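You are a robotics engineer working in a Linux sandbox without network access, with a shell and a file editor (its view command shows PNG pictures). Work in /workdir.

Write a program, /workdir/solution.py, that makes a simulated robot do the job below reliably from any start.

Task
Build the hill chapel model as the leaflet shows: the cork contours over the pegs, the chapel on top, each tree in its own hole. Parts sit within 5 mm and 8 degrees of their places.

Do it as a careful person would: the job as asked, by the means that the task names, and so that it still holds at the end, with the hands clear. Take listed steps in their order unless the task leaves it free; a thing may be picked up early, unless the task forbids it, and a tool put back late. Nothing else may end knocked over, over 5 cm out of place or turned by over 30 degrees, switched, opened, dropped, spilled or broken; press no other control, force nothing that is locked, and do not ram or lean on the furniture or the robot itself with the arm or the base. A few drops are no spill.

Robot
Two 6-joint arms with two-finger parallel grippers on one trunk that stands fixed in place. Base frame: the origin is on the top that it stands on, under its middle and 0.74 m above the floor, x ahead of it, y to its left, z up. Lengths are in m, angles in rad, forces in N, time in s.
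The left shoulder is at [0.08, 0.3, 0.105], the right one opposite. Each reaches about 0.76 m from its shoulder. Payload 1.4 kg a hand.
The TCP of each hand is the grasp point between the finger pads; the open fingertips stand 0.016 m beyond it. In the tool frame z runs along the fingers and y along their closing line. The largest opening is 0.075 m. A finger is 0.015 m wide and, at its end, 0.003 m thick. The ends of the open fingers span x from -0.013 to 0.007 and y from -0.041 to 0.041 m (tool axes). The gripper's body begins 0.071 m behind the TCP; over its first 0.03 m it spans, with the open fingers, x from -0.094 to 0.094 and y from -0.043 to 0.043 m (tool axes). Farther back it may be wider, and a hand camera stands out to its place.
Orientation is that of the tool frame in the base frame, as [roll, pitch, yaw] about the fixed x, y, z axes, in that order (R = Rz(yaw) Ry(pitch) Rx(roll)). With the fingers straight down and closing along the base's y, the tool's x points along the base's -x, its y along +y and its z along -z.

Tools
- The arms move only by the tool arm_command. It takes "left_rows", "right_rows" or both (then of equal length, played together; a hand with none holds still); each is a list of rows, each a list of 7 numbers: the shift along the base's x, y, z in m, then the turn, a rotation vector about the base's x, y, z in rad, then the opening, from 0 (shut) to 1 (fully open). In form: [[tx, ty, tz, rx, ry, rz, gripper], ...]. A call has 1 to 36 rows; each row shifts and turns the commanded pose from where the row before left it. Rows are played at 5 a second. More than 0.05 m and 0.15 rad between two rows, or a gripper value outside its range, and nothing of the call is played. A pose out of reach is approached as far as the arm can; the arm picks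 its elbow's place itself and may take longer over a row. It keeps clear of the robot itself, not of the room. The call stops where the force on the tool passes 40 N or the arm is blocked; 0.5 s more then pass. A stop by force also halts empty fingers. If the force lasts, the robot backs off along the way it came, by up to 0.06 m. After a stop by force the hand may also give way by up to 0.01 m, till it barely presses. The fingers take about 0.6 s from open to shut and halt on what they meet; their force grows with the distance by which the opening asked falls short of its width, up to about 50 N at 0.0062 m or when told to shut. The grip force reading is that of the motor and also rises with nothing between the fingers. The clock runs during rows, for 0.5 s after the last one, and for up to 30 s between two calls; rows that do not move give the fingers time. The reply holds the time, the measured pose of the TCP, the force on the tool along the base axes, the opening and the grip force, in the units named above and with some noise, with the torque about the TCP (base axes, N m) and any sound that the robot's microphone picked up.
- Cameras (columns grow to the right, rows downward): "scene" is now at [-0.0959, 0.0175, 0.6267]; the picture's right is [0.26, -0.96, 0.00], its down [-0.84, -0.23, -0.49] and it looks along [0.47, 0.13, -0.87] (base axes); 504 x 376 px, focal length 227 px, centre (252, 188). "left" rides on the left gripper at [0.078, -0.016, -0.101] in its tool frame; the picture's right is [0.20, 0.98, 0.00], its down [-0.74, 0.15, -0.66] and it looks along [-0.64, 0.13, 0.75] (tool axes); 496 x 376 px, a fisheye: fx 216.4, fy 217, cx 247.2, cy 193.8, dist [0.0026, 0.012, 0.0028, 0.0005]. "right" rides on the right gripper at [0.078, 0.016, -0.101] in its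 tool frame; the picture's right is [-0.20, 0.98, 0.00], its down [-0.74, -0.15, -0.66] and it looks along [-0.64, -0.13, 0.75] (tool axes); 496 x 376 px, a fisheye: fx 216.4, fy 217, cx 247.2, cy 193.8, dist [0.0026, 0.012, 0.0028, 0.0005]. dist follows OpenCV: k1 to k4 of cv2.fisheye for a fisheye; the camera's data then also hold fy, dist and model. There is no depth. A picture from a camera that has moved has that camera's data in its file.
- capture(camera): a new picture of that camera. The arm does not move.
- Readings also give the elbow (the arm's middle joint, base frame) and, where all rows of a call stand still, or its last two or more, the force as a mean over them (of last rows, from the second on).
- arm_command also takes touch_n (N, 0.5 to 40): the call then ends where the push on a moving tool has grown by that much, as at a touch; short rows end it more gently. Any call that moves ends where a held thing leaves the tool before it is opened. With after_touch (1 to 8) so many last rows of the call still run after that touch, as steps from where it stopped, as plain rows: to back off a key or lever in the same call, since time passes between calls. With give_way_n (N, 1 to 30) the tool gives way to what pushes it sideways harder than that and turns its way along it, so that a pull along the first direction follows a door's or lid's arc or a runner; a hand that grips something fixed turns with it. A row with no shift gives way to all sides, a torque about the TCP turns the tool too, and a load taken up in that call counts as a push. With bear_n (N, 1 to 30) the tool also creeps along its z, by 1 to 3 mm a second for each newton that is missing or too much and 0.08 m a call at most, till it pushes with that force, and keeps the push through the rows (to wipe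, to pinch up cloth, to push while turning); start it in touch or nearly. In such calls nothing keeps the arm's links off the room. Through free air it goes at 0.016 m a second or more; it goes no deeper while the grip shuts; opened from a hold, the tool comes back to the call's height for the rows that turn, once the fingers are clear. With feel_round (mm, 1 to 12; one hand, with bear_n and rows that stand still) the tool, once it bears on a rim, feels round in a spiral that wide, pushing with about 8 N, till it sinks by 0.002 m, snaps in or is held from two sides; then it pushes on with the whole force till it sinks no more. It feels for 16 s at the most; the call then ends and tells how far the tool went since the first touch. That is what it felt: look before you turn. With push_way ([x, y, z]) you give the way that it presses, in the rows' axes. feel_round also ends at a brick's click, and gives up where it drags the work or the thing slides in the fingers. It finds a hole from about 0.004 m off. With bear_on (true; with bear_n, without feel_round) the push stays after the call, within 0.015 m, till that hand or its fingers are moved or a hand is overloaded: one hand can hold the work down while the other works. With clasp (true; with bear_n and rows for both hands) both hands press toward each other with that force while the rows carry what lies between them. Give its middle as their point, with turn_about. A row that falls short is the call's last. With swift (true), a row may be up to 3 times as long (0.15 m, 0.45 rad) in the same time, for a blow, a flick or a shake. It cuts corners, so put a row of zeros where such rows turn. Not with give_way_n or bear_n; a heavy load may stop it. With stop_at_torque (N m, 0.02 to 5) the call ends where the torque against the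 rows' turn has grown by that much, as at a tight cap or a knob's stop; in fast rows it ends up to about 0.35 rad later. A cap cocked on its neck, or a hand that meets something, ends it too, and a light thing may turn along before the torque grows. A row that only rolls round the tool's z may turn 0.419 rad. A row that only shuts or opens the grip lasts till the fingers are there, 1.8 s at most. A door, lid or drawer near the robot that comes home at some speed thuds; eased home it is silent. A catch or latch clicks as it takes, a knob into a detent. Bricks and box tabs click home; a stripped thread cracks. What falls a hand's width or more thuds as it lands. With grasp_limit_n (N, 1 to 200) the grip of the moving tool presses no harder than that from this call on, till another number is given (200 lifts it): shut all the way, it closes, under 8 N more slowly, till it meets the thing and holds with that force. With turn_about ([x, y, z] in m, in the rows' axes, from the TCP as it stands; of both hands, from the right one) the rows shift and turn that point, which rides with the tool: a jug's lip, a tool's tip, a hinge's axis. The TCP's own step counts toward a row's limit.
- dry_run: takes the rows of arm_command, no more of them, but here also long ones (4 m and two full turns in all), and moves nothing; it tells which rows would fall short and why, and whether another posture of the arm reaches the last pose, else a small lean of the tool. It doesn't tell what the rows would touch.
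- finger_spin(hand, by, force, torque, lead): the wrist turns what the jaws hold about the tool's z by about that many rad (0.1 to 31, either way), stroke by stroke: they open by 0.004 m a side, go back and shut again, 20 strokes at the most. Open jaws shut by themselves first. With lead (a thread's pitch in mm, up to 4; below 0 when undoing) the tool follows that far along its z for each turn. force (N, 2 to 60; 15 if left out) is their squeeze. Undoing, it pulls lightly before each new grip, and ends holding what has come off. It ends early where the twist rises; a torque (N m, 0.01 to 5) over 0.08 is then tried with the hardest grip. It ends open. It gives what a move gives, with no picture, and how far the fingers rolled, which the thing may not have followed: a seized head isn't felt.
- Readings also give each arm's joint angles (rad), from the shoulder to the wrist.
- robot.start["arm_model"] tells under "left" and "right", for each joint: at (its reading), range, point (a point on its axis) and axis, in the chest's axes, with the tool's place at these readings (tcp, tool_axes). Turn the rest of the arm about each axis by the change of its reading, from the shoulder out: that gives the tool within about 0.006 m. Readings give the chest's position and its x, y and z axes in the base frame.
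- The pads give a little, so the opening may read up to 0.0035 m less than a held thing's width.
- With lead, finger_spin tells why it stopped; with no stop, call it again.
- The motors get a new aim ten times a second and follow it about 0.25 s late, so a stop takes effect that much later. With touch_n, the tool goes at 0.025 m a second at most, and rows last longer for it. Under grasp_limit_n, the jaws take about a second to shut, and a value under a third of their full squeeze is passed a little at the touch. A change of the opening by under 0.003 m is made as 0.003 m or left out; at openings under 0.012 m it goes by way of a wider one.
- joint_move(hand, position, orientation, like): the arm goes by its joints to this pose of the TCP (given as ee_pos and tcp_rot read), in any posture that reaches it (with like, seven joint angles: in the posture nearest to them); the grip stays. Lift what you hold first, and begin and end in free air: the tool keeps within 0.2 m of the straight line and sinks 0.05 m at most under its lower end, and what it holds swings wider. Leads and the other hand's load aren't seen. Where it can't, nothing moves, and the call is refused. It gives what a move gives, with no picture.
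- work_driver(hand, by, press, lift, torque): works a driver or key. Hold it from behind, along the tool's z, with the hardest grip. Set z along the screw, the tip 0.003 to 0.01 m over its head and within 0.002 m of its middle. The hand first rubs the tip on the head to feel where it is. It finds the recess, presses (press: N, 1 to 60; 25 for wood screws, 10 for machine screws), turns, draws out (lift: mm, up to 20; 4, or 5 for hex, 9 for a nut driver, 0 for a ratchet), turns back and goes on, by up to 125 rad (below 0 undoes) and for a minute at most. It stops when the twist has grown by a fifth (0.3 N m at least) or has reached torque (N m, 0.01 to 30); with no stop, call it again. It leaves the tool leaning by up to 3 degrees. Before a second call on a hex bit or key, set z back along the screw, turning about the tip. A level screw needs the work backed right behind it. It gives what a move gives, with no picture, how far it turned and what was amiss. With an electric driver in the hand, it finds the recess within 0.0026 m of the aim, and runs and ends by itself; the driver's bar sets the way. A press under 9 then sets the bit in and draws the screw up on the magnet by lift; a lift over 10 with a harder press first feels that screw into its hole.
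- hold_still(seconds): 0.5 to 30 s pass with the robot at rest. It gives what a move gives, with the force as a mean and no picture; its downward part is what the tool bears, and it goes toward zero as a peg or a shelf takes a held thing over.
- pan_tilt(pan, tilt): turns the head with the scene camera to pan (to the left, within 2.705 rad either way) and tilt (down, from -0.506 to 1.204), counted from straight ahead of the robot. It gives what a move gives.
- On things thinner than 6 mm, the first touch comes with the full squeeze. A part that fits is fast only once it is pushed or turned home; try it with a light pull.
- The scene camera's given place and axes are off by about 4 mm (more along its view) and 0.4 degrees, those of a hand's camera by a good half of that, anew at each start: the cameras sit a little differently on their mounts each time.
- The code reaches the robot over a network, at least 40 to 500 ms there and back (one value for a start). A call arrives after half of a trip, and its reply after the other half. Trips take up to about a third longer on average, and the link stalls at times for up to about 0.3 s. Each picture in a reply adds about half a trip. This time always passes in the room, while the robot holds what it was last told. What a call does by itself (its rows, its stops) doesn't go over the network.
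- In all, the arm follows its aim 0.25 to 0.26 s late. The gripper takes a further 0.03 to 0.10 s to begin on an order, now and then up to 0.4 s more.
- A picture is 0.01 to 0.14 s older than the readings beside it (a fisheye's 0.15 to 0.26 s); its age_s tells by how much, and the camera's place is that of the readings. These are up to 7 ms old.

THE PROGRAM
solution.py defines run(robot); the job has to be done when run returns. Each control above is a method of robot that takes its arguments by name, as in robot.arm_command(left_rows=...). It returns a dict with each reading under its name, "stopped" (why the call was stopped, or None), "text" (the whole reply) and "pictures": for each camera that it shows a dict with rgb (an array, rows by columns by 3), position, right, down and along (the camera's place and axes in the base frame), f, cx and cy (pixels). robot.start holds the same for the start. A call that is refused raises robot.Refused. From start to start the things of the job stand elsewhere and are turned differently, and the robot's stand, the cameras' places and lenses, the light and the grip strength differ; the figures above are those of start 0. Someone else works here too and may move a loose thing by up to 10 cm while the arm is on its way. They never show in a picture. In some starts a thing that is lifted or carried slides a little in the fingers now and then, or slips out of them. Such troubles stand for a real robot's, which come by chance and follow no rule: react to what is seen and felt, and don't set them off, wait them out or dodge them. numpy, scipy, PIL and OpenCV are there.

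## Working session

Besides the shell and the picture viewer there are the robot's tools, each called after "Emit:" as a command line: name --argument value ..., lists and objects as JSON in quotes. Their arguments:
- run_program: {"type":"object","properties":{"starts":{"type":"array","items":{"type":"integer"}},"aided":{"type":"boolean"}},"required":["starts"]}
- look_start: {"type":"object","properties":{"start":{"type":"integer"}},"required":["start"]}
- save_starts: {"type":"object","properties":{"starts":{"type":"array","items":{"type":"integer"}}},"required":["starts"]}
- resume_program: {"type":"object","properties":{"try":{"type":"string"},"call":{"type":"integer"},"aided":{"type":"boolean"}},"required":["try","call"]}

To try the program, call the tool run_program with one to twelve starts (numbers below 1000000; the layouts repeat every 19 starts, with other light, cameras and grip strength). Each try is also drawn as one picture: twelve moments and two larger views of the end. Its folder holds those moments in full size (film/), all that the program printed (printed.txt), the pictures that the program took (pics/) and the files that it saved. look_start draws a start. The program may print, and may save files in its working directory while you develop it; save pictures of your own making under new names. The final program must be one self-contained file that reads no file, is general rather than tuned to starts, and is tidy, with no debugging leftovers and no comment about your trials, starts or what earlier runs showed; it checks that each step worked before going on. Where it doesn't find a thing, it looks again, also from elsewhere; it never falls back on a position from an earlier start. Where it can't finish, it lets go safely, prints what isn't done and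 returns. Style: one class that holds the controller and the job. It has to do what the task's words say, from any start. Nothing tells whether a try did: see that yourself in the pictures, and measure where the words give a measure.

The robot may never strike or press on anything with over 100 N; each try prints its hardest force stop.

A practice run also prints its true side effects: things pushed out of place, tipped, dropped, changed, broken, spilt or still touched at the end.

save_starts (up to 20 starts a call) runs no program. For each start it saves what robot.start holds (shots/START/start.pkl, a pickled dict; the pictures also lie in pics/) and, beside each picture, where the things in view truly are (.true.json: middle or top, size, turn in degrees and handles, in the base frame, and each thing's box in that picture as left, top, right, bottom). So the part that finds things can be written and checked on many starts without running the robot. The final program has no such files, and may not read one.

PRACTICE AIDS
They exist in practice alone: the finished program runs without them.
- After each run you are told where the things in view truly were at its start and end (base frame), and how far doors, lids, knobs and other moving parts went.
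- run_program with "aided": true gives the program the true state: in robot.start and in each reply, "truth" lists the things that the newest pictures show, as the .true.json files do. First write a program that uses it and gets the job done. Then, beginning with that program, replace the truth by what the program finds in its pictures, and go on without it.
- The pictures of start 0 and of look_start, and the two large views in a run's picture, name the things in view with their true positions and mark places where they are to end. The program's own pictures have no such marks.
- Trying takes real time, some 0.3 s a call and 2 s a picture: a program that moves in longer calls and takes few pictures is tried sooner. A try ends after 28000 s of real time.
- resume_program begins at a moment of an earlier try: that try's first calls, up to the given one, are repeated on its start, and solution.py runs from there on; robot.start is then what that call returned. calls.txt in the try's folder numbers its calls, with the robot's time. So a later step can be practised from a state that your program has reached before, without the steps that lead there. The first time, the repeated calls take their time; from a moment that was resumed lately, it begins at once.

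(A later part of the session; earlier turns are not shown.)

```bash
cd /workdir/src; cat f_job.py
```

```text
    # ----------------------------------------------------------------------------------- handling

    def approach(self, arm, thing, grasp):
        """Bring the open hand over a part, following it if it has been moved. Gives the tool's pose
        in the part's frame, or None."""
        for _ in range(3):
            depth = self.depth_of(thing)
            cost, turn = self.ways(arm, thing.kind, grasp, self.where(thing), depth, self.obstacles(thing), False, 0.3)
            tool = self.where(thing) @ turn[0] @ grasp.T[0]
            hover = self.readings_for(arm, backed_off(tool, rise(depth), RETREAT))
            if np.isinf(cost[0]) or not self.travel(arm, hover, grasp.width[0] + 2 * grasp.play[0]):
                return None
            self.look(arm.camera, thing)
            if thing not in self.sure_things():
                return None
            if (abs(between(tool, self.where(thing) @ turn[0] @ grasp.T[0])) < 3 * BOUNDS).all():
                return turn[0] @ grasp.T[0]
        return None

    def reach_in(self, arm, thing, hold, lift):
        """Lower the fingers to the pose hold in a part's frame; true if they get there."""
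        pads, weights = 0.01 * Z, np.array([1, 1, 1, 0.05, 0.05, 0.03])
        before = self.where(thing) @ hold
        if not self.glide(arm, [backed_off(before, lift, 0)]):
            return False
        self.look(arm.camera, thing)
        tool = self.where(thing) @ hold
        return (thing in self.sure_things() and (abs(between(before, tool)) < 2 * BOUNDS).all()
                and self.settle(arm, backed_off(tool, lift, 0), pads, weights * (1, 1, 0.4, 1, 1, 1), 0.002, 2) < 0.004
                and self.glide(arm, [tool]) and self.settle(arm, tool, pads, weights, 0.0015, 2) < 0.004)

    def pinch(self, arm, thing, hold, grasp):
        """Shut the fingers on a part; true if they stop at its width."""
        if not (self.drive(arm, [], grip=0) and -0.006 < arm.opening - grasp.width[0] < 0.004):
            self.loosen(thing, JOLT * thing.freedom)
            return False
        # The pads centre the part and, unless it is round, turn it square to themselves.
        drift = between(np.eye(4), self.relative(thing, arm) @ hold) * (1, 0, 1, 0.5, 1, 0.5)
        square = hold if thing.kind in TREES else grasp.T[0]
        doubt = 1.5 * SLIDE + JOLT * (2.5 * norm(between(hold, square)[3:]) + (not self.is_upright(thing)))
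        self.put_node(thing, arm, nudged(np.eye(4), drift) @ inverse(square), doubt)
        arm.held, arm.width = thing, arm.opening
        return True

    def drag(self, arm, thing, tow):
        """Pull a contour along by the fingertips in its window, then leave it to be looked for."""
        T, start = self.where(thing), self.where(arm)
        end, down = T @ tow.tool, shift(z=-0.006)
        self.glide(arm, [down @ start, down @ end], 0.008, free=False)
        self.glide(arm, [shift(*0.005 * unit((start - end)[:3, 3])) @ self.where(arm)], free=False)
        self.put_node(thing, None, laid_down(thing.kind, T @ tow.end), JOLT * FLAT)
        thing.sure = False

    def perform(self, move):
        """Make a planned move; the arm ends clear of the part, with an empty hand."""
        arm, thing, grasp = move.arm, move.thing, move.grasp
        hold, lift = self.approach(arm, thing, grasp), rise(self.depth_of(thing))
        if hold is None:
            return
        posture, there = self.readings_for(arm, self.where(thing) @ hold), self.reach_in(arm, thing, hold, lift)
        if there and move.tow:
            self.drag(arm, thing, move.tow)
            self.withdraw(arm, lift + 0.006)
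        elif there and self.pinch(arm, thing, hold, grasp):
            self.withdraw(arm, lift)
            for _ in range(2):
                if self.holds(arm):
                    self.put(arm, grasp, move.seat, move.spot)
            if self.holds(arm):
                self.set_aside(arm, grasp, move.seat)
        else:
            arm.fumbles.append(posture)
            self.withdraw(arm, lift, grasp.width[0] + 2 * grasp.play[0])
            self.look(arm.camera, thing)

    def holds(self, arm):
        """Whether the hand still holds its part; one that has slipped out counts as lost."""
        if arm.held and arm.opening < arm.width - 0.007:
            self.lose(arm)
        return bool(arm.held)

    def lose(self, arm):
        thing, arm.held = arm.held, None
        self.put_node(thing, None, self.where(thing), JOLT)
        thing.sure = False

    def withdraw(self, arm, lift, opening=None):
        """Lift the hand and draw it back; with an opening, the fingers go there first."""
        if opening is not None:
            self.drive(arm, [], grip=opening)
        tool = self.where(arm)
        self.glide(arm, [backed_off(tool, lift, 0), backed_off(tool, lift, RETREAT)], free=False)

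    def watch(self, arm, slide=1.0):
        """Look at a held part, which may have slid; true if it is still held and seen."""
        if not self.holds(arm):
            return False
        thing = arm.held
        self.loosen(thing, slide * SLIDE)
        pic = self.look(arm.camera, thing)
        if not thing.sure and self.search(thing, [pic]):
            self.look(arm.camera, thing)
        seen, thing.sure = thing.sure, True
        return seen

    def carry(self, arm, grasp, goal, mouth):
        """Bring the held part over the pose that the function goal gives. Gives how it is to be
        turned and lifted against that pose, or None."""
        thing = arm.held
        for _ in range(4):
            hold = Record(**{**vars(grasp), "T": self.relative(arm, thing)[None]})
            cost, variant = self.ways(arm, thing.kind, hold, goal(), mouth, self.obstacles(), True, 0)
            turn = pose(variant[0, :3, :3])
            tool = goal() @ turn @ hold.T[0]
            if np.isinf(cost[0]):
                return None
            arrived = self.travel(arm, self.readings_for(arm, backed_off(tool, rise(mouth), RETREAT)))
            if not (self.watch(arm, 2) or (arm.held and not mouth)):
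                return None
            if not self.board.sure:
                if not self.find(self.board):
                    return None
            elif arrived and (abs(between(tool, goal() @ turn @ self.relative(arm, thing))) < 2 * BOUNDS).all():
                return turn, variant[0, 2, 3]
        return None

    def lower(self, arm, goal, mouth, drop):
        """Line the held part up over the pose that goal gives and bring it down; true once it is on."""
        thing, trim = arm.held, np.zeros(3)

        def steer(height, z_weight, tolerance, tries, **options):
            weights = np.array([1, 1, z_weight, 0.03, 0.03, 0.03 * (thing.kind not in TREES) + 0.003])
            return self.settle(arm, tool(height), self.relative(thing, arm)[:3, 3], weights, tolerance, tries, **options)

        def tool(height):
            return pose(position=trim + height * Z) @ goal() @ self.relative(arm, thing)

        def in_sight(slide):
            return self.watch(arm, slide) and self.board.sure

        def sink(height, forces):
            self.glide(arm, [tool(height - 0.003)], 0.008, free=False)
            for force in forces:
                if between(tool(height), self.where(arm))[2] > 0.0025:
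                    self.shove(arm, tool(height), self.relative(thing, arm)[:3, 3], force)

        for share in (1, 0, 1.7, -0.7, 0):
            self.glide(arm, [tool(mouth + 0.007)])
            seen = in_sight(1)
            if arm.held and not mouth:
                steer(0.003, 1, 0.0015, 2)
                steer(0, 1, 0.001, 1, free=False)
                return self.holds(arm)
            if not seen:
                return False
            steer(mouth + 0.003, 0.5, 0.001, 2)
            if not in_sight(0.3):
                return False
            steer(mouth + 0.0025, 0.4, 0.0007, 4)
            steer(mouth - 0.004, 0.4, 0, 1, free=False)
            sink(max(mouth - 0.012, 0), (4, 8))
            self.loosen(self.board, FLAT * BOUNDS / 4)
            self.loosen(arm, 2 * DRIFT)
            # A hand that gives way sideways may have swung the part about the pads.
            if not in_sight(1 + np.r_[0, 0, 0, Y] * norm(between(tool(0), self.where(arm))[:2]) / 0.0012):
                return False
            offset = misfit(thing.kind, self.where(thing), pose(position=trim) @ goal())
            if mouth - offset[2] > max(0.004, 1.5 * norm(offset[:2])) and norm(offset[3:5]) < 0.15:
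                if offset[2] > drop + 0.004:
                    sink(drop, (5, 10, 15))
                self.loosen(self.board, FLAT * BOUNDS / 3)
                return True
            # The part rests on the mouth; if it seems higher or lower, its distance from the camera is misjudged.
            ray = unit((self.where(thing) - self.where(arm.camera))[:3, 3])
            trim = share * ray * np.clip((offset[2] + trim[2] - mouth) * ray[2] / (ray[2] ** 2 + 0.05), -0.004, 0.004)
            self.glide(arm, [backed_off(self.where(arm), mouth + 0.007 - offset[2], 0)], free=False)
        return False

    def put(self, arm, grasp, seat, spot):
        """Put the held part on its seat, or on the table if a spot is given; true once it is let go."""
        thing, mouth = arm.held, seat.mouth if spot is None else 0

        def goal():
            return self.goal_of(seat) if spot is None else spot

        how = self.carry(arm, grasp, goal, mouth)
        if how is None:
            return False
        if not self.lower(arm, lambda: goal() @ how[0], mouth, how[1]):
            arm.fumbles.append(arm.q)
            self.withdraw(arm, max(rise(mouth) - misfit(thing.kind, self.where(thing), goal())[2], 0))
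            return False
        offset = misfit(thing.kind, self.where(thing), goal())
        if spot is None:
            self.put_node(thing, self.board, seat.T @ how[0] @ shift(z=np.clip(offset[2], 0, mouth)), BOUNDS / 3)
        else:
            self.put_node(thing, None, shift(*offset[:2]) @ spot @ how[0], BOUNDS / 2 * (FLAT if spot[2, 2] > 0.9 else 1))
        arm.held = None
        self.withdraw(arm, rise(mouth) - max(offset[2], 0), grasp.width[0] + RELEASE * grasp.play[0])
        if spot is None:
            self.inspect(arm, thing, seat.T @ how[0], np.clip(offset[2], 0, mouth))
        elif thing.kind in TREES:
            thing.sure = False
        return True

    def inspect(self, arm, thing, home, highest):
        """See how far down toward its home pose on the baseboard a part has come."""
        data, trials = self.snap(arm.camera), []
        sigmas = np.array([0.0006, 0.0006, 0.002, 0.025, 0.025, 0.015])
        for height in np.arange(0, highest + 0.005, 0.005):
            self.put_node(thing, self.board, home @ shift(z=height), sigmas)
            share = self.fit(data, arm.camera, self.sure_things(), self.spread).pic.share[thing.name]
            trials.append((share if height else max(share, 0.3), -height))
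        self.put_node(thing, self.board, home @ shift(z=-max(trials)[1]), sigmas)
        self.absorb(data, arm.camera, thing)

    def press(self, thing, seat):
        """Push a contour that hangs on the pegs down, with a finger on either side of them."""
        goal, others = self.goal_of(seat), self.obstacles(thing)
        costs = np.array([self.ways(arm, thing.kind, PRESSES, goal, 0.02, others, False, 0.5)[0] for arm in self.arms])
        number, way = np.unravel_index(costs.argmin(), costs.shape)
        arm, tool, lift = self.arms[number], goal @ PRESSES.T[way], rise(seat.mouth)
        if np.isfinite(costs.min()) and self.travel(arm, self.readings_for(arm, backed_off(tool, lift, 0.02)), PRESSES.width[way]):
            self.look(arm.camera)
            if thing.sure and self.board.sure:
                tool = self.goal_of(seat) @ PRESSES.T[way]
                self.glide(arm, [backed_off(tool, lift, 0)])
                self.glide(arm, [backed_off(tool, -0.002, 0)], 0.008, free=False)
                self.shove(arm, tool, 0.016 * Z, 12)
                self.glide(arm, [backed_off(tool, lift, 0), backed_off(tool, lift, 0.02)], free=False)
                self.loosen(self.board, FLAT * BOUNDS / 3)
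                self.inspect(arm, thing, seat.T, seat.mouth)

    def set_aside(self, arm, grasp, seat):
        """Get rid of a held part that can't go on its seat as it is held."""
        thing = arm.held
        hold = Record(**{**vars(grasp), "T": self.relative(arm, thing)[None]})
        takes = np.array([[0 if other is arm else np.inf] for other in self.arms])
        spot = self.relay(thing, seat, hold, takes, self.obstacles())[1]
        if spot is None or not self.put(arm, grasp, seat, spot):
            self.let_go(arm)

    def let_go(self, arm):
        """Lower what a hand holds till it or the hand is about to touch something, and leave it there."""
        if self.holds(arm):
            tools = shift(z=-np.arange(0, 0.4, 0.003)) @ self.where(arm)
            gaps = self.clearance(arm, self.readings_for(arm, tools), arm.opening, self.obstacles(), self.load_of(arm))
            self.glide(arm, [tools[np.argmax(gaps < 0.002)]], free=False)
            self.lose(arm)
            self.withdraw(arm, 0.02, arm.width + 0.012)

    # ------------------------------------------------------------------------------------ the job

    def nearest_arm(self, point):
        return min(self.arms, key=lambda arm: norm(self.where(arm.parent)[:3, 3] - point))

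    def middle_of(self, thing):
        return apply(self.where(thing), thing.shape.middle[None])[0]

    def find(self, thing):
        """Look for a thing from where the cameras are, then from the hands, outward from where it was."""
        thing.sought += 1
        pics = [self.look(self.scene)] + [self.look(arm.camera) for arm in self.arms if not self.is_parked(arm)]
        if self.search(thing, pics) or thing.kind == "leaflet":
            return thing.sure
        last = thing if thing.T is not None else self.board
        centre = self.middle_of(last)[:2] if last.T is not None else GRID[self.table].mean(0)
        targets = GRID[::10, ::10][self.table[::10, ::10]]
        for number in range(14):
            if not len(targets):
                break
            target = targets[norm(targets - centre, axis=1).argmin()]
            targets = targets[norm(targets - target, axis=1) > 0.1 * (number > 0) - 0.01]
            holding = [arm for arm in self.arms if arm.held]
            pic = self.view((holding or [self.nearest_arm(np.r_[target, 0])])[0], np.r_[target, 0.02], (0.7, -0.7, 0)[number % 3])
            pics += [pic] if pic else []
            if pic and self.search(thing, pics[-3:]):
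                return True
        return False

    def locate(self, *needed):
        """Look for whatever has left its place; true if the needed things are all found."""
        for thing in self.things.values():
            if not thing.sure and (thing in needed or thing.sought < 3):
                self.find(thing)
        return all(thing in self.sure_things() for thing in needed)

    def survey(self):
        """Find the table and the large things from the head, then the small ones from a hand."""
        def scene(data):
            pic = picture(data)
            pic.blockers = self.robot_solids()
            prepare_search(pic, pic.blockers)
            return pic

        pics = [scene(self.robot.start["pictures"]["scene"])]
        for arm in self.arms:
            self.drive(arm, [arm.parked], 0.04)
        data = self.snap(self.scene)
        pics.append(scene(data))
        self.table, self.bare = table_cells(pics)
        for name, x in RACK_ROW.items():
            self.put_node(self.things[name], self.rack, shift(x, 0, 0.004), [0.0005, 0.0005, 0.0005, 0.02, 0.02, 0])
        for name in ("baseboard", "leaflet", *OUTLINES, "rack"):
            self.search(self.things[name], pics)
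        pics = [self.absorb(data, self.scene)]
        for thing, turn in ((self.board, 0), (self.rack, 0.7), (self.rack, -0.7)):
            if thing.sure or self.find(thing):
                pics.append(self.view(self.nearest_arm(self.where(self.board)[:3, 3]), self.middle_of(thing), turn))
        for thing in self.things.values():
            if thing.sure or self.search(thing, [pic for pic in pics if pic]) or self.find(thing):
                footprint = grown(hull_of(np.c_[cells_at(apply(self.where(thing), thing.shape.corners))]), 0.012)
                self.table = hull_of(np.argwhere(self.table | footprint & (thing.kind != "leaflet")))
                self.bare |= footprint & (thing.kind in GRASPS)

    def sits(self, thing, seat):
        """Whether a part is seen on its seat; if so, it counts as part of the model from now on."""
        T = self.relative(thing, self.board)
        if (abs(misfit(thing.kind, T, seat.T)) < BOUNDS * ((1, 1, 1.4, 1.8, 1.8, 1) if thing.kind in TREES else 1)).all():
            square = max(seat.T @ likenesses(thing.kind), key=lambda turned: turned[:3, 0] @ T[:3, 0])
            self.put_node(thing, self.board, *((T, BOUNDS / 4) if thing.kind in TREES else (square, SNUG)))
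            seat.part = thing
        return seat.part is thing

    def mount(self, thing, seat):
        """Get a part onto its seat; true once it is seen to sit there."""
        turns = [0, 0.7, -0.7]
        for arm in self.arms:
            arm.fumbles = []
        for attempt in range(16):
            if not self.locate(self.board, thing, thing.parent or thing):
                return False
            if self.sits(thing, seat):
                return True
            offset = misfit(thing.kind, self.where(thing), self.goal_of(seat))
            nearly = (abs(offset * FLAT) < 2 * BOUNDS).all() and offset[2] < seat.mouth
            if nearly and thing.kind in OUTLINES and attempt % 3:
                self.press(thing, seat)
            elif nearly and thing.kind not in OUTLINES and attempt % 2:
                self.loosen(thing, BOUNDS / 2)
                self.view(self.nearest_arm(self.middle_of(thing)), self.middle_of(thing), 0.7)
            elif move := self.next_move(thing, seat):
                self.perform(move)
            elif turns:
                self.view(self.nearest_arm(self.middle_of(thing)), self.middle_of(thing), turns.pop(0))
            else:
                break
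        return False

    def open_seats(self):
        """The empty seats of the first step that has any."""
        return next(filter(None, ([seat for seat in stage if not seat.part] for stage in self.stages)), [])

    def review(self):
        """Look the finished model over; the seat of a part that isn't seen there is open again."""
        middle = self.middle_of(self.board)
        pics = [pic for turn in (0.8, -0.8) if (pic := self.view(self.nearest_arm(middle), middle, turn))]
        for seat in [seat for stage in self.stages for seat in stage if seat.kind not in OUTLINES]:
            found, expected = [sum(counts.get(seat.part.name, 0) for counts in both) for both in
                               ([pic.found for pic in pics], [pic.expected for pic in pics])]
            if found < 0.3 * expected - 4:
                seat.part.sure, seat.part = False, None

    def assemble(self):
        """Fill the seats step by step, and again if the review finds a gap."""
        for _ in range(3):
            while self.open_seats():
                if not self.mount(*self.choose(self.open_seats())):
                    return
            self.review()
            if not self.open_seats():
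                return

    def build(self):
        """Do the whole job, and tell what is left if it can't be finished."""
        try:
            self.survey()
            self.assemble()
        except Exception as error:
            print("The work was broken off:", repr(error))
        for arm in self.arms:
            self.let_go(arm)
            self.park(arm)
        missing = [seat.name for stage in self.stages for seat in stage if not seat.part]
        print("Not done: " + ", ".join(missing) if missing else "The model is built.")
```

```bash
cd /workdir/src; export OMP_NUM_THREADS=1; cat ev.py; cat dbg.py; python3 ev.py 024 1500 | cut -c1-1600
```

```text
import sys,re,glob
# events in the logs of a run
for f in sorted(glob.glob(f'/workdir/runs/{sys.argv[1]}*/log.txt'),key=lambda f:int(re.findall(r'start(\d+)',f)[0])):
    out=[];part=''
    for l in open(f):
        w=l.split()
        if len(w)<3 or not w[0].isdigit(): out.append(l.strip()[:100]);continue
        n,k=w[0],w[2]
        if k=='mount' and w[3]!='->': part=' '.join(w[3:5]) if w[4].isdigit() else w[3];continue
        e=None
        if k=='STOPPED': e='SLIP' if 'left the tool' in l else 'STOP '+l.split('):')[-1].strip()[:40]
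        elif k=='SOUND': e=l.split('SOUND')[1].strip()[:50]
        elif 'LOST' in l: e=' '.join(re.findall(r'LOST \w+(?: \d)?(?= )',l+' '))
        elif k=='NO': e='NOPLAN'
        elif k=='DROP': e='**DROP '+' '.join(w[3:])
        elif len(w)>3 and w[3]=='->' and k in('approach','reach_in','pinch','carry','lower','find','travel'): e=k+'!'
        elif k=='travel' and w[4]=='False': e='travel!'
        elif k in('press','set_aside','drag','let_go','find') and w[3]!='->': e=k
        elif k=='plan' and 'None' not in l and 'TOW' not in l: e='relay '+w[3]
        elif k=='look' and 'upd' in l:
            u=[float(x) for x in l.split('upd')[1].split()[:6]]
            if max(map(abs,u[:3]))>9 or max(map(abs,u[3:]))>9: e='upd(%s)'%' '.join('%.0f'%x for x in u)
        if e:
            if part: out.append('['+part+']');part=''
            out.append(n+':'+e)
    print(f.split('/')[-2],' '.join(out)[:int(sys.argv[2]) if sys.argv[2:] else 900])


import pickle, time, traceback, os
np.set_printoptions(precision=1, suppress=True, linewidth=200)
LOG = open("log.txt", "w", buffering=1)


def short(n): return n.replace('model ', '').replace(' cork contour', '').replace('chapel ', '').replace('hill ', '')
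def md(s): return ' '.join('%.1f' % v for v in np.r_[s[:3] * 1e3, np.degrees(s[3:])])


class Recorder:
    def __init__(s, robot):
        s.robot, s.start, s.Refused, s.log, s.n = robot, robot.start, robot.Refused, [("start", {}, s.strip(robot.start))], 0
        s.last = robot.start; s.wall = {}; s.t0 = time.time(); s.c0 = time.process_time(); s.depth = 0; s.time = robot.start.get('time', 0)

    def say(s, *a): print('%3d %5.0f' % (s.n, s.time) + '  ' * s.depth, *a, file=LOG)

    def strip(s, r):
        r = dict(r)
        r["pictures"] = {k: {a: b for a, b in p.items() if a != "rgb"} for k, p in (r.get("pictures") or {}).items()}
        return r

    def __getattr__(s, name):
        def call(**kw):
            t0 = time.time(); r = getattr(s.robot, name)(**kw); s.wall[name] = s.wall.get(name, 0) + time.time() - t0
            s.n += 1; s.time = r.get('time', s.time)
            s.log.append((name, kw, s.strip(r)))
            s.last = r
            if r.get("stopped"): s.say("STOPPED", r["stopped"])
            for l in r.get('text', '').split('\n'):
                if 'heard' in l or 'out of reach' in l: s.say('SOUND', l)
            return r
        return call

    def save(s):
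        print('wall', round(time.time() - s.t0), 'sim', round(s.time), 'cpu', round(time.process_time() - s.c0), 'calls', s.n)
        pickle.dump(s.log, open("log.pkl", "wb"))


def traced(name):
    def method(s, *a, **k):
        R = s.robot
        R.say(name, *[x.name for x in a if hasattr(x, 'name')]); R.depth += 1
        try: r = getattr(ChapelBuilder, name)(s, *a, **k)
        finally: R.depth -= 1
        if r is None or r is False: R.say(name, '->', r)
        return r
    return method


class Traced(ChapelBuilder):
    for _n in 'approach reach_in pinch drag put carry press set_aside let_go survey review'.split(): locals()[_n] = traced(_n)
    focus = None

    def assemble(s):
        try: super().assemble()
        except Exception:
            s.robot.say('CRASH', traceback.format_exc()); s.dump(); raise

    def mount(s, thing, seat):
        s.focus = thing, seat; s.dump()
        r = traced('mount')(s, thing, seat)
        return r

    def dump(s):
        pickle.dump({k: v for k, v in vars(s).items() if k not in ('robot', 'latest')}, open('state%03d.pkl' % s.robot.n, 'wb'))

    def lower(s, *a):
        s.dump()
        return traced('lower')(s, *a)

    def plan(s, thing, seat, waiting=()):
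        t0 = time.process_time(); r = super().plan(thing, seat, waiting)
        if not r: s.robot.say('NO PLAN', thing.name, '%.0fs' % (time.process_time() - t0)); s.dump()
        return r

    def perform(s, r):
        T = r.grasp.T[0]
        if r.tow: s.robot.say('plan', r.thing.name, r.arm.name, 'TOW', md(between(s.where(r.thing), s.where(r.thing) @ r.tow.end)))
        else: s.robot.say('plan', r.thing.name, r.arm.name, 'at', T[:3, 3] * 1e3, 'z', T[:3, 2], 'hard %.1f' % r.hardship, 'spot', None if r.spot is None else r.spot[:2, 3] * 1e3)
        focus, s.focus = s.focus, (r.thing, s.focus[1])
        super().perform(r)
        s.focus = focus

    def find(s, thing):
        s.dump()
        return traced('find')(s, thing)

    def search(s, thing, pics):
        t0 = time.process_time(); r = super().search(thing, pics)
        s.robot.say('search', thing.name, r and md(between(np.eye(4), s.where(thing))), r and getattr(thing.parent, 'name', ''), r and thing.freedom * 1, '%.0fs' % (time.process_time() - t0))
        return r

    def settle(s, arm, T, point, weights, *a, **k):
        e = lambda: md(between(T @ shift(*point), s.where(arm) @ shift(*point)))
        before, n = e(), s.robot.n
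        r = super().settle(arm, T, point, weights, *a, **k)
        s.robot.say('settle', before, '=>', e(), 'n', s.robot.n - n, 'F', np.array(s.robot.last.get(arm.name + '_contact_force', 0)).round())
        return r

    def glide(s, arm, poses, *a, **k):
        r = super().glide(arm, poses, *a, **k)
        s.robot.say('glide', md(between(poses[-1], s.where(arm))), 'F', np.array(s.robot.last[arm.name + '_contact_force']).round(), 'open %.1f' % (arm.opening * 1e3))
        return r

    def shove(s, arm, T, point, force):
        super().shove(arm, T, point, force)
        s.robot.say('shove', force, md(between(T, s.where(arm))), 'F', np.array(s.robot.log[-2][2].get(arm.name + '_contact_force', 0)).round())

    def travel(s, arm, goal, *a, **k):
        r = super().travel(arm, goal, *a, **k)
        s.robot.say('travel', arm.name, r, goal * 57.3, 'err', (arm.q - goal) * 1e3)
        return r

    def absorb(s, data, camera, wanted=None):
        sure = s.sure_things(); thing = s.focus and s.focus[0]
        rel = lambda: inverse(s.where(camera.parent)) @ s.where(thing)
        before = rel() if thing and thing.T is not None else None; B = s.relative(s.board, camera.parent) if s.board.sure else None
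        pic = super().absorb(data, camera, wanted)
        out = ['look %.2f' % (sum(pic.found.values()) / max(1, sum(pic.expected.values())))]
        out += ['%s %d/%d' % (n, pic.found[n], pic.expected[n]) for n in pic.found if (thing and n == thing.name) or (pic.expected[n] > 15 and pic.share[n] < .6)]
        out += ['LOST ' + t.name for t in sure if not t.sure]
        if before is not None:
            out += ['| upd', md(between(before, rel()))]
            if thing.parent is not None and thing.parent is not s.rack and s.board.sure:
                off = misfit(thing.kind, s.where(thing), s.goal_of(s.focus[1]))
                if norm(off[:2]) < .01: out += ['| off', md(off)]
        s.robot.say(*out)
        im = cv2.resize((255 * (pic.rgb / 255.) ** .75).astype(np.uint8)[:, :, ::-1], None, fx=2, fy=2, interpolation=cv2.INTER_CUBIC)
        for u, x, n in zip((pic.edges.pixel + .5) * 2 - .5, pic.errors, pic.edges.noise):
            cv2.circle(im, tuple(np.round(u * 16).astype(int).tolist()), 16, (255, 0, 0) if np.isnan(x) else (0, 255, 0) if abs(x) < 2 * n else (0, 0, 255), -1, cv2.LINE_AA, 4)
        cv2.imwrite('fit%03d.jpg' % s.robot.n, im)
        return pic
024_start99 [medium] 59:LOST medium 59:reach_in! 62:find [small] 102:relay small [smallest] 144:relay smallest [spire] 244:relay spire [birch 1] 411:let_go 412:let_go
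024_start112 [large] 29:relay large [nave] 183:LOST nave 183:reach_in! 186:find 188:relay nave [birch 1] 364:let_go 365:let_go
024_start113 [largest] 13:LOST leaflet 33:find [large] 35:relay large [smallest] 121:relay smallest [tower] 187:relay tower [birch 1] 384:let_go 385:let_go
024_start114 [smallest] 105:relay smallest [birch 1] 325:let_go 326:let_go
024_start115 [largest] 9:relay small 26:relay spire 28:LOST spire 28:approach! 28:find 30:relay spire 56:drag 59:find 67:drag 70:find [medium] 119:relay medium [smallest] 180:relay smallest [tower] 246:LOST rack 265:find [spruce 3] 343:carry! 343:carry! 343:set_aside 351:find 353:NOPLAN 353:NOPLAN 355:NOPLAN 355:NOPLAN 357:NOPLAN 357:relay spruce 374:find 376:NOPLAN 388:NOPLAN 399:NOPLAN 411:NOPLAN 418:STOP the force on the tool passed its limit a 418:reach_in! 421:NOPLAN 432:NOPLAN 443:NOPLAN 454:NOPLAN 460:STOP the force on the tool passed its limit a 460:reach_in! 463:NOPLAN 474:NOPLAN 485:NOPLAN 497:NOPLAN 508:let_go 509:let_go
024_start116 [large] 56:upd(2 -1 9 0 0 0) [small] 77:relay small [birch 1] 350:let_go 351:let_go
024_start117 [medium] 63:SLIP 63:travel! 63:carry! 63:find [small] 112:drag 115:find [smallest] 144:relay smallest 147:upd(20 -2 0 0 4 5) [birch 1] 379:let_go 380:let_go
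024_start118 [small] 75:relay small [smallest] 118:relay smallest [spire] 218:relay spire [birch 1] 389:let_go 390:let_go
024_start119 [small] 73:relay small [smallest] 117:upd(18 -2 7 -2 5 2) 122:carry! 122:carry! 122:set_aside [spire] 198:relay spire [birch 1] 352:let_go 353:let_go
024_start120 [small] 87:relay small [smallest] 126:relay smallest 129:upd(10 -4 2 1 2 -1) [birch 1] 369:let_go 370:let_go
024_start121 [smallest] 113:upd(-0 -7 10 1 1 2) [birch 1] 331:let_go 332:let_go
024_start122 [small] 80:relay small [smallest] 126:relay smallest [spruce 3] 335:pinch! [birch 1] 387:let_go 388:let_go
```

```bash
cd /workdir/src; wc ../runs/024_start115/log.txt; ls ../runs/024_start115 | head -20; grep -n "spruce" ../runs/024_start115/log.txt | head -5
```

```text
  665  9908 48788 ../runs/024_start115/log.txt
calls.txt
film
film.png
fit003.jpg
fit005.jpg
fit007.jpg
fit009.jpg
fit011.jpg
fit013.jpg
fit020.jpg
fit022.jpg
fit028.jpg
fit029.jpg
fit030.jpg
fit032.jpg
fit034.jpg
fit043.jpg
fit045.jpg
fit052.jpg
fit054.jpg
111: 72   215     look 0.84 spruce 3 7/16 | upd -0.3 0.5 -0.4 -0.1 0.0 0.0
378:276   574       look 0.91 spruce 1 8/31 birch 1 4/26 spire 75/76 nave 23/46 | upd -1.7 -0.2 0.7 0.2 -1.7 0.4
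390:291   595 mount spruce 1 spruce at (0.112, 0.013)
391:291   595   plan spruce 1 right at [ 5.2  0.  37.5] z [-0.8  0.  -0.6] hard 4.5 spot None
392:291   595   approach right spruce 1
```

```bash
cd /workdir/src; sed -n '335,350p;388,580p' ../runs/024_start115/log.txt | cut -c1-200
```

```text
246   526   reach_in right tower
247   529     glide 0.6 0.6 1.0 -0.2 -0.2 -0.2 F [-0.  0.  2.] open 47.8
248   529     look 0.84 tower 129/169 | upd -0.6 0.1 -0.0 0.0 -0.1 0.0
248   529     settle 1.0 0.5 0.7 -0.2 -0.2 -0.2 => 1.0 0.5 0.7 -0.2 -0.2 -0.2 n 0 F 0
249   531     glide 0.2 0.6 -0.1 -0.2 -0.0 -0.2 F [ 1. -0.  2.] open 47.8
249   531     settle 0.2 0.5 -0.1 -0.2 -0.0 -0.2 => 0.2 0.5 -0.1 -0.2 -0.0 -0.2 n 0 F [ 1. -0.  2.]
249   531   pinch right tower
251   534   glide 1.0 -0.3 -1.7 0.0 -0.1 0.0 F [ 0. -0. -2.] open 27.1
251   534   put right tower at (-0.022, 0.000)
251   534     carry right
252   538       travel right True [ 38.1  17.6  69.1  68.2 -16.1  29.4] err [-1.8 -2.9  5.7 -9.7  5.8 -7.9]
253   538       look 0.89 tower 127/160 | upd -0.1 -0.6 -0.6 0.7 0.1 0.5
253   538     lower right
254   541       glide 0.6 0.6 -0.0 0.2 0.2 0.1 F [0. 1. 1.] open 27.1
255   541       look 0.89 tower 114/142 nave 2/19 | upd -0.2 0.0 0.2 -0.0 -0.1 -0.0 | off 1.0 1.3 19.3 0.2 -0.0 0.2
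257   544       settle 1.0 1.3 4.3 0.2 -0.0 0.2 => -0.9 -0.4 -1.0 -0.4 0.5 0.5 n 2 F [-2. -2. -2.]
290   595     glide 2.3 -0.8 3.0 0.4 -0.5 -0.1 F [-3. -3. -4.] open 38.2
291   595     look 0.93 spire 56/61 nave 12/28 | upd -1.5 0.8 0.7 0.1 -0.4 -0.3 | off 0.3 0.4 0.7 -0.3 -0.3 0.3
291   595 mount spruce 1 spruce at (0.112, 0.013)
291   595   plan spruce 1 right at [ 5.2  0.  37.5] z [-0.8  0.  -0.6] hard 4.5 spot None
291   595   approach right spruce 1
292   608     travel right True [-23.4   8.6 120.3  61.1  47.9  75.2] err [  3.1 -15.8   4.9 -11.   -6.8   2.9]
293   608     look 0.96 spruce 1 39/40 | upd 1.6 1.1 0.9 -0.2 0.0 -0.3
293   608   reach_in right spruce 1
294   610     glide 0.4 0.9 1.4 -0.4 -0.5 0.3 F [-1. -1.  1.] open 35.2
295   610     look 0.95 spruce 1 42/43 | upd 1.4 1.1 0.4 -0.1 0.0 -0.2
295   610     settle 0.5 0.8 1.7 -0.5 -0.4 0.2 => 0.5 0.8 1.7 -0.5 -0.4 0.2 n 0 F 0
296   612     glide -0.1 1.4 0.8 -0.1 -0.6 0.4 F [-0.  0.  2.] open 35.2
297   614     settle -0.1 1.4 0.8 -0.1 -0.6 0.4 => 0.4 0.7 -0.2 -0.1 -0.1 -0.1 n 1 F [ 2. -2. -2.]
297   614   pinch right spruce 1
299   618   glide -0.6 2.4 0.0 0.1 -0.3 -0.0 F [ 1.  2. -1.] open 18.6
299   618   put right spruce at (0.112, 0.013)
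299   618     carry right
300   623       travel right True [ 8.2 62.6 27.6 84.9 50.1 96. ] err [  0.4 -31.9  76.  -59.   -2.    6.8]
301   623       look 0.93 spruce 1 27/28 | upd 0.2 -0.2 -0.1 0.1 0.6 0.4
301   623     lower right
302   625       glide -1.1 0.4 1.2 0.1 -0.4 -0.2 F [ 8.  1. -0.] open 18.4
303   625       look 0.92 spruce 1 25/27 | upd 0.0 -0.0 -0.1 -0.1 0.0 0.1 | off 0.6 0.2 17.8 0.0 -0.4 -0.0
305   629       settle 0.6 0.2 4.8 0.0 -0.4 -0.3 => -0.9 -0.5 -3.1 -0.2 -0.0 -0.4 n 2 F [ 3. -0.  0.]
306   629       look 0.90 spruce 1 25/27 | upd 0.1 -0.0 -0.1 -0.0 -0.0 0.2 | off 0.5 -0.1 11.0 -0.3 0.1 -0.0
310   635       settle 0.5 -0.1 -1.5 -0.3 0.1 -0.5 => -0.2 -0.0 -1.4 0.0 0.0 -0.8 n 4 F [ 2.  1. -1.]
311   636       settle -0.2 -0.0 5.1 0.0 0.0 -0.8 => -0.7 0.5 2.6 0.3 -0.1 -0.2 n 1 F [-4. -1.  2.]
312   638       glide -1.4 1.6 10.4 1.4 -0.3 0.3 F [-8. -2.  4.] open 18.4
314   640       shove 4 -1.1 1.3 8.8 2.1 -0.0 0.4 F [-4. -1.  8.]
316   644       shove 8 -1.3 1.2 8.9 3.5 -0.3 0.4 F [ 5. -2. 12.]
317   644       look 0.92 spruce 1 21/22 | upd 0.0 0.1 0.1 -0.2 0.3 -0.2 | off 1.2 1.6 10.0 4.0 -0.4 0.0
318   646       glide -2.3 -0.3 -5.0 -0.0 0.3 0.2 F [ 4.  0. -2.] open 18.4
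319   648       glide -1.2 -2.7 -3.6 0.4 0.4 -0.0 F [-7. -1. -2.] open 18.4
320   648       look 0.92 spruce 1 25/26 | upd 0.2 -0.0 -0.4 -0.1 -0.4 0.2 | off -0.6 -1.5 14.3 -0.1 0.4 -0.0
322   651       settle -0.6 -1.5 1.4 -0.1 0.4 -0.2 => -1.1 -0.5 -3.2 0.5 0.0 0.0 n 2 F [2. 1. 1.]
323   651       look 0.92 spruce 1 24/26 | upd 0.1 0.1 -0.0 -0.1 0.1 0.0 | off 0.4 -0.3 10.6 0.6 -0.1 -0.0
327   658       settle 0.4 -0.3 -1.9 0.6 -0.1 -0.2 => -1.2 -0.2 -1.5 0.6 0.4 -0.5 n 4 F [-2. -0.  0.]
328   659       settle -1.2 -0.2 5.0 0.6 0.4 -0.5 => -0.6 0.6 -1.9 0.9 0.3 -0.2 n 1 F [ 0. -1.  1.]
329   660       glide -0.8 0.0 2.7 0.7 0.6 0.0 F [ 2. -1.  4.] open 18.4
330   660       look 0.90 medium 17/33 spruce 1 22/24 | upd 0.3 0.1 -0.1 -0.1 0.3 -0.1 | off 0.4 0.5 1.5 1.0 0.4 -0.0
332   665     glide -3.2 4.2 -7.4 -0.3 1.1 0.3 F [-6.  0. -1.] open 28.5
333   665     look 0.87 spruce 1 35/36 | upd 2.1 -1.2 -0.4 0.5 -0.3 0.1 | off 0.0 -0.0 1.8 -0.4 0.5 0.0
333   665 mount spruce 3 spruce at (0.139, -0.025)
333   665   plan spruce 3 right at [-6.   0.  36.9] z [ 0.5  0.  -0.9] hard 0.5 spot None
333   665   approach right spruce 3
334   677     travel right True [10.3 15.8 91.4 43.6 -4.9  6.9] err [  3.1  16.1 -24.7  25.2  -1.1   4.4]
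335   677     look 0.86 spruce 3 36/42 | upd -0.7 -0.5 -0.2 -0.1 0.1 0.2
335   677   reach_in right spruce 3
336   679     glide -1.5 1.7 -2.1 -0.0 1.2 0.4 F [0. 1. 2.] open 35.4
337   679     look 0.91 spruce 3 43/44 | upd 0.1 0.0 0.3 -0.2 0.1 0.1
338   681     settle -1.5 1.7 -2.5 -0.3 1.0 0.3 => -0.9 -0.4 -0.9 -0.8 0.7 -0.3 n 1 F [-1.  0. -2.]
339   683     glide -1.8 1.0 -2.6 -0.3 0.8 0.2 F [0. 0. 2.] open 35.4
341   686     settle -1.9 1.0 -2.7 -0.3 0.8 0.2 => 1.2 -0.4 0.9 -0.6 -0.1 -0.6 n 2 F [-0. -0. -1.]
341   686   pinch right spruce 3
343   690   glide -1.2 -2.2 0.6 0.1 0.1 -0.5 F [-1. -0. -2.] open 18.4
343   690   put right spruce at (0.139, -0.025)
343   690     carry right
343   690     carry -> None
343   690   put -> False
343   690   put right spruce at (0.139, -0.025)
343   690     carry right
343   690     carry -> None
343   690   put -> False
343   690   set_aside right spruce at (0.139, -0.025)
343   690     put right spruce at (0.139, -0.025)
343   690       carry right
344   698         travel right True [-1.9 27.9 77.6 44.9  1.9 -6.2] err [ 0.4 -0.9  1.3  5.5 -2.1  1. ]
345   698         look 0.89 spruce 3 53/55 | upd -0.9 0.5 -1.1 -1.0 0.0 1.5
345   698       lower right
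346   701         glide -0.7 -2.6 -1.6 0.0 0.3 -0.3 F [0. 0. 2.] open 18.4
347   701         look 0.91 spruce 3 53/56 | upd 0.0 -0.0 0.0 0.0 0.2 0.1
348   702         settle -0.6 -3.1 1.9 -0.0 0.4 -0.5 => 0.5 -0.1 0.9 0.3 -0.1 1.8 n 1 F [ 1.  1. -0.]
349   704         settle 0.5 -0.1 3.9 0.3 -0.1 1.8 => 0.6 -0.5 2.9 0.3 -0.0 1.8 n 1 F [-1.  0.  1.]
351   707       glide -0.7 0.8 2.6 -0.0 -0.2 0.1 F [-1.  1. -2.] open 28.5
351   707   set_aside -> None
351   707   find spruce 3
352   707     look 0.84 nave 5/26 | upd 0.0 0.0 0.0 0.0 0.0 0.0
353   707     look 0.90 | upd -0.9 -0.5 -0.3 0.0 -0.1 0.0
353   707     search spruce 3 527.6 -326.6 15.6 103.6 -38.8 -71.6  [1 1 0 0 0 1] 3s
353   707   NO PLAN spruce 3 1s
353   707   NO PLAN spruce 3 1s
354   716   travel right True [-4.4 17.1 74.9 68.3 -0.3 -1.7] err [ 3.6 -8.6  7.  -5.5  4.5 -3.6]
355   716   look 0.94 spruce 3 46/46 | upd -0.3 0.6 0.1 -0.3 -0.1 -0.7
355   716   NO PLAN spruce 3 1s
355   716   NO PLAN spruce 3 1s
356   722   travel right True [-11.9  26.2  61.8  80.   15.2 -52.5] err [ 3.  -6.5  1.4 -3.8 -3.2  2.1]
357   722   look 0.93 spruce 3 36/46 | upd -0.7 -0.5 0.4 -0.1 -0.0 -0.6
357   722   NO PLAN spruce 3 1s
357   722   plan spruce 3 right at [ 7.7  0.  34.6] z [-1.   0.  -0.3] hard 6.7 spot [362.3  61.4]
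357   722   approach right spruce 3
358   730     travel right True [ -7.1  23.1  87.6  47.4  10.8 -26.6] err [-4.3 -0.8  2.1 -1.5  1.6 -6. ]
359   730     look 0.91 spruce 3 53/59 | upd -0.3 -0.1 -0.3 -0.1 -0.1 -0.1
359   730   reach_in right spruce 3
360   732     glide 0.4 0.3 0.7 -0.1 0.2 0.1 F [-1. -1.  0.] open 36.1
361   732     look 0.89 spruce 3 59/65 | upd -0.4 0.4 -0.1 -0.0 -0.0 -0.1
361   732     settle 0.5 -0.2 0.3 -0.2 0.1 -0.0 => 0.5 -0.2 0.3 -0.2 0.1 -0.0 n 0 F 0
362   734     glide -0.2 -0.0 1.6 0.0 0.2 0.0 F [ 2. -1.  5.] open 36.1
364   737     settle -0.3 -0.0 1.6 0.0 0.2 0.0 => -0.4 0.1 2.0 -0.1 0.1 -0.0 n 2 F [ 2. -0.  4.]
364   737   pinch right spruce 3
366   740   glide 0.1 3.0 -2.1 -0.0 0.3 0.1 F [-3.  1. -3.] open 18.6
366   740   put right spruce at (0.139, -0.025)
366   740     carry right
367   746       travel right True [52.6 22.7 87.  46.6 -7.4 16.3] err [ 0.4 12.  -2.2 -4.9  6.2  0.9]
368   746       look 0.77 spruce 3 49/49 nave 13/23 | upd -0.8 0.2 -3.4 -0.1 -5.5 -0.8
368   746     lower right
369   750       glide 1.8 3.4 -1.3 0.3 -0.3 0.1 F [-3. -3.  0.] open 18.4
370   750       look 0.73 smallest 14/33 spruce 3 48/50 | upd 0.0 -0.4 -0.5 0.1 -0.7 1.0
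371   751       settle 2.6 2.3 3.6 0.9 -0.7 -0.9 => 0.0 -0.1 0.2 0.2 -0.3 0.3 n 1 F [0. 1. 1.]
372   752       settle 0.0 -0.1 3.2 0.2 -0.3 0.3 => -0.2 -0.6 -0.7 -0.0 -0.1 0.0 n 1 F [-3. -4.  1.]
374   756     glide 0.7 -1.3 -0.6 -0.4 0.4 -0.1 F [ 0. -1. -2.] open 28.5
374   756   find spruce 3
375   756     look 0.84 | upd 0.0 0.0 0.0 0.0 0.0 0.0
376   756     look 0.76 | upd -0.1 1.1 -0.7 -0.1 -0.1 -0.1
376   756     search spruce 3 360.7 59.4 15.6 98.2 -37.7 -51.9  [1 1 0 0 0 1] 3s
376   756   NO PLAN spruce 3 14s
376   756   plan spruce 3 left at [-8.4  0.  33. ] z [ 0.9  0.  -0.5] hard 1.8 spot None
376   756   approach left spruce 3
377   780     travel right True [  0.5 -17.2  64.2  85.9   0.    0. ] err [ 5.5  0.7  4.1 -5.1 -4.6  2.8]
378   787     travel left True [-68.2  28.6  94.4  66.3  39.1  75.5] err [ -2.6  -5.1 -10.6  11.4  -6.5  -2.3]
379   787     look 0.78 large 72/124 spruce 3 50/61 | upd -2.4 -2.9 8.8 1.0 -2.1 2.1
379   787   reach_in left spruce 3
380   790     glide 0.3 1.7 -2.4 0.3 0.2 0.3 F [-1.  0.  2.] open 36.1
381   790     look 0.67 large 87/159 smallest 63/120 spruce 3 61/91 tower 14/29 nave 4/17 | upd -0.4 0.8 0.8 0.0 -0.0 -0.1
382   792     settle -1.5 1.4 -2.2 0.4 0.2 0.2 => -0.1 -0.3 -0.9 0.1 0.1 -0.3 n 1 F [-1. -2. -2.]
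383   794     glide 0.8 -1.2 5.1 -0.6 -0.2 0.0 F [-0. -1.  6.] open 35.9
385   797     settle 0.9 -1.3 5.1 -0.6 -0.2 0.0 => 0.6 -1.3 5.1 -0.2 -0.1 0.1 n 2 F [-1.  4.  7.]
387   800   glide 0.3 1.0 -2.1 0.2 0.1 0.4 F [ 1.  1. -2.] open 36.1
388   800   look 0.76 large 75/128 smallest 60/104 spruce 3 61/63 | upd -0.7 -0.1 -0.7 -0.1 -0.0 0.3
388   800   NO PLAN spruce 3 15s
388   800   plan spruce 3 left at [-8.4  0.  33. ] z [ 0.9  0.  -0.5] hard 3.2 spot None
388   800   approach left spruce 3
389   818     travel left True [-65.7  35.9  83.4  76.2  35.2  68.1] err [-0.8 12.1  1.8 -1.9  0.1 -3.5]
390   818     look 0.74 large 71/131 smallest 60/106 spruce 3 62/66 | upd 0.8 -0.4 -0.1 0.2 -0.0 -0.1
390   818   reach_in left spruce 3
391   821     glide -2.1 1.4 -5.6 0.7 0.5 0.1 F [-1.  1.  1.] open 36.1
392   821     look 0.67 smallest 60/117 spruce 3 65/92 tower 15/29 | upd -0.2 -0.1 -0.2 0.0 0.0 0.1
393   823     settle -2.3 1.0 -6.3 0.6 0.4 0.2 => -0.7 0.4 -2.3 0.4 -0.1 -0.2 n 1 F [ 1. -3. -1.]
394   825     glide 0.3 -0.8 5.1 -0.3 -0.4 -0.2 F [-1. -0.  7.] open 35.9
396   828     settle 0.4 -0.9 5.1 -0.3 -0.4 -0.2 => 0.5 -1.4 5.4 -0.1 -0.4 -0.1 n 2 F [-2.  4.  6.]
398   831   glide 1.7 1.2 -2.7 0.1 0.1 0.5 F [ 0.  1. -2.] open 36.1
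399   831   look 0.72 large 71/127 medium 70/122 smallest 52/107 spruce 3 63/66 | upd -0.4 0.4 -0.6 -0.1 0.0 0.1
399   831   NO PLAN spruce 3 15s
399   831   plan spruce 3 left at [-8.4  0.  33. ] z [ 0.9  0.  -0.5] hard 3.2 spot None
399   831   approach left spruce 3
400   852     travel left True [-67.2  20.3 106.5  54.   37.6  91.4] err [-1.3 17.7 -0.2 -5.7 -4.6 -9.2]
401   852     look 0.73 large 71/129 smallest 56/107 spruce 3 61/64 | upd 0.5 -0.2 1.1 0.1 0.2 -0.3
401   852   reach_in left spruce 3
402   854     glide -1.2 0.5 -5.2 0.6 0.4 -0.1 F [-0. -1.  2.] open 36.1
403   854     look 0.66 smallest 61/110 spruce 3 60/93 tower 8/25 | upd 0.5 0.7 -0.5 -0.2 0.0 -0.1
405   858     settle -1.8 0.9 -6.3 0.8 0.4 0.1 => -0.3 0.1 -0.2 0.3 -0.1 -0.3 n 2 F [ 1. -2. -2.]
406   860     glide -0.1 -0.5 5.6 -0.3 -0.4 -0.2 F [-1.  1.  9.] open 36.1
408   862     settle -0.1 -0.6 5.6 -0.3 -0.4 -0.2 => 0.0 -0.5 6.0 0.2 -0.3 0.3 n 2 F [-2.  5.  8.]
410   866   glide 1.9 0.5 -2.2 -0.1 -0.0 0.5 F [ 0.  1. -1.] open 36.1
411   866   look 0.74 large 68/127 smallest 57/103 spruce 3 64/64 | upd -0.4 1.0 -0.6 -0.2 0.0 0.0
411   866   NO PLAN spruce 3 13s
411   866   plan spruce 3 left at [-8.4  0.  33. ] z [ 0.9  0.  -0.5] hard 3.9 spot None
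411   866   approach left spruce 3
412   882     travel left True [-66.8  28.3  95.2  65.   37.1  79. ] err [ 0.9 16.2 -0.6 -2.6 -1.2 -2.6]
413   882     look 0.76 large 74/129 smallest 62/107 spruce 3 64/68 | upd 0.2 -0.8 0.5 0.1 -0.0 0.1
413   882   reach_in left spruce 3
414   885     glide -1.3 -0.1 -5.9 0.4 0.2 0.2 F [-2. -0.  2.] open 35.9
415   885     look 0.68 large 92/159 smallest 63/116 spruce 3 62/93 tower 13/28 | upd -0.3 0.1 0.0 -0.0 -0.0 0.0
417   888     settle -1.4 -0.0 -6.7 0.4 0.1 0.4 => 0.8 -2.3 1.4 -0.6 -0.9 0.0 n 2 F [-1. -1. -1.]
418   889     STOPPED stopped in row 4 (left hand): the force on the tool passed its limit at 40 N (the readings are from after the stop); the commanded pose is now the measured one
418   889     glide 0.4 -2.5 6.7 -0.6 -0.6 0.0 F [-1.  0. -1.] open 36.1
418   889   reach_in -> False
420   893   glide 3.2 1.8 -1.7 -0.2 -0.2 0.6 F [-1.  0. -2.] open 36.1
421   893   look 0.75 large 71/126 smallest 60/104 spruce 3 52/63 | upd -0.1 0.1 -0.6 -0.1 0.0 0.1
421   893   NO PLAN spruce 3 11s
421   893   plan spruce 3 left at [-8.4  0.  33. ] z [ 0.9  0.  -0.5] hard 4.5 spot None
421   893   approach left spruce 3
422   909     travel left True [-66.9  12.5 117.1  42.6  37.  104.7] err [ 4.1  8.   1.8 -9.4  0.4 -2.1]
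423   909     look 0.73 large 69/128 smallest 55/105 spruce 3 62/65 | upd 0.6 -1.1 0.9 0.2 0.1 -0.2
423   909   reach_in left spruce 3
424   912     glide -0.5 1.0 -2.4 0.5 -0.2 -0.1 F [-1. -0.  1.] open 36.1
425   912     look 0.68 smallest 57/111 spruce 3 73/91 tower 12/26 | upd -0.2 0.2 -0.4 -0.1 -0.0 0.0
426   914     settle -0.5 1.5 -3.6 0.5 -0.2 0.1 => -0.2 0.3 -1.2 0.4 -0.2 -0.3 n 1 F [ 1. -2. -1.]
427   916     glide 0.6 -1.0 6.7 -0.3 -0.4 -0.1 F [-2.  1.  9.] open 36.1
429   918     settle 0.7 -1.0 6.7 -0.3 -0.4 -0.1 => 0.9 -0.9 6.6 -0.1 -0.4 0.4 n 2 F [-4.  6.  8.]
431   922   glide 2.8 0.5 -1.9 -0.4 -0.0 0.5 F [ 0.  0. -2.] open 36.1
432   922   look 0.76 large 73/127 smallest 57/105 spruce 3 64/65 | upd 0.1 1.0 -0.7 -0.2 0.1 -0.0
432   922   NO PLAN spruce 3 13s
432   922   plan spruce 3 left at [-8.4  0.  33. ] z [ 0.9  0.  -0.5] hard 5.1 spot None
432   922   approach left spruce 3
433   941     travel left True [-65.7  36.1  83.3  75.7  35.4  68. ] err [ -1.2   0.2   8.9 -15.8   4.   -2.2]
434   941     look 0.75 smallest 62/106 spruce 3 60/66 | upd 0.3 0.1 0.1 0.0 -0.0 -0.0
434   941   reach_in left spruce 3
435   944     glide -0.0 0.6 -5.7 0.2 -0.1 0.1 F [-1.  1.  3.] open 35.9
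436   944     look 0.66 large 93/160 smallest 64/122 spruce 3 59/92 tower 14/29 | upd -0.2 -0.2 0.2 0.1 0.0 0.1
437   946     settle 0.0 0.4 -6.4 0.2 -0.2 0.2 => 0.4 -0.2 -1.8 -0.0 -0.1 -0.3 n 1 F [ 1. -2. -1.]
438   948     glide 1.3 -2.3 5.3 -0.8 -0.4 -0.1 F [-0. -1.  8.] open 35.9
440   950     settle 1.3 -2.5 5.3 -0.8 -0.4 -0.1 => 0.9 -1.3 5.6 0.0 -0.5 0.6 n 2 F [-2.  4.  7.]
442   954   glide 2.8 1.8 -0.6 -0.3 -0.1 0.5 F [-0.  0. -2.] open 36.1
443   954   look 0.73 large 71/127 medium 71/121 smallest 60/106 spruce 3 56/64 | upd -0.4 0.3 -0.3 -0.1 -0.0 0.0
```

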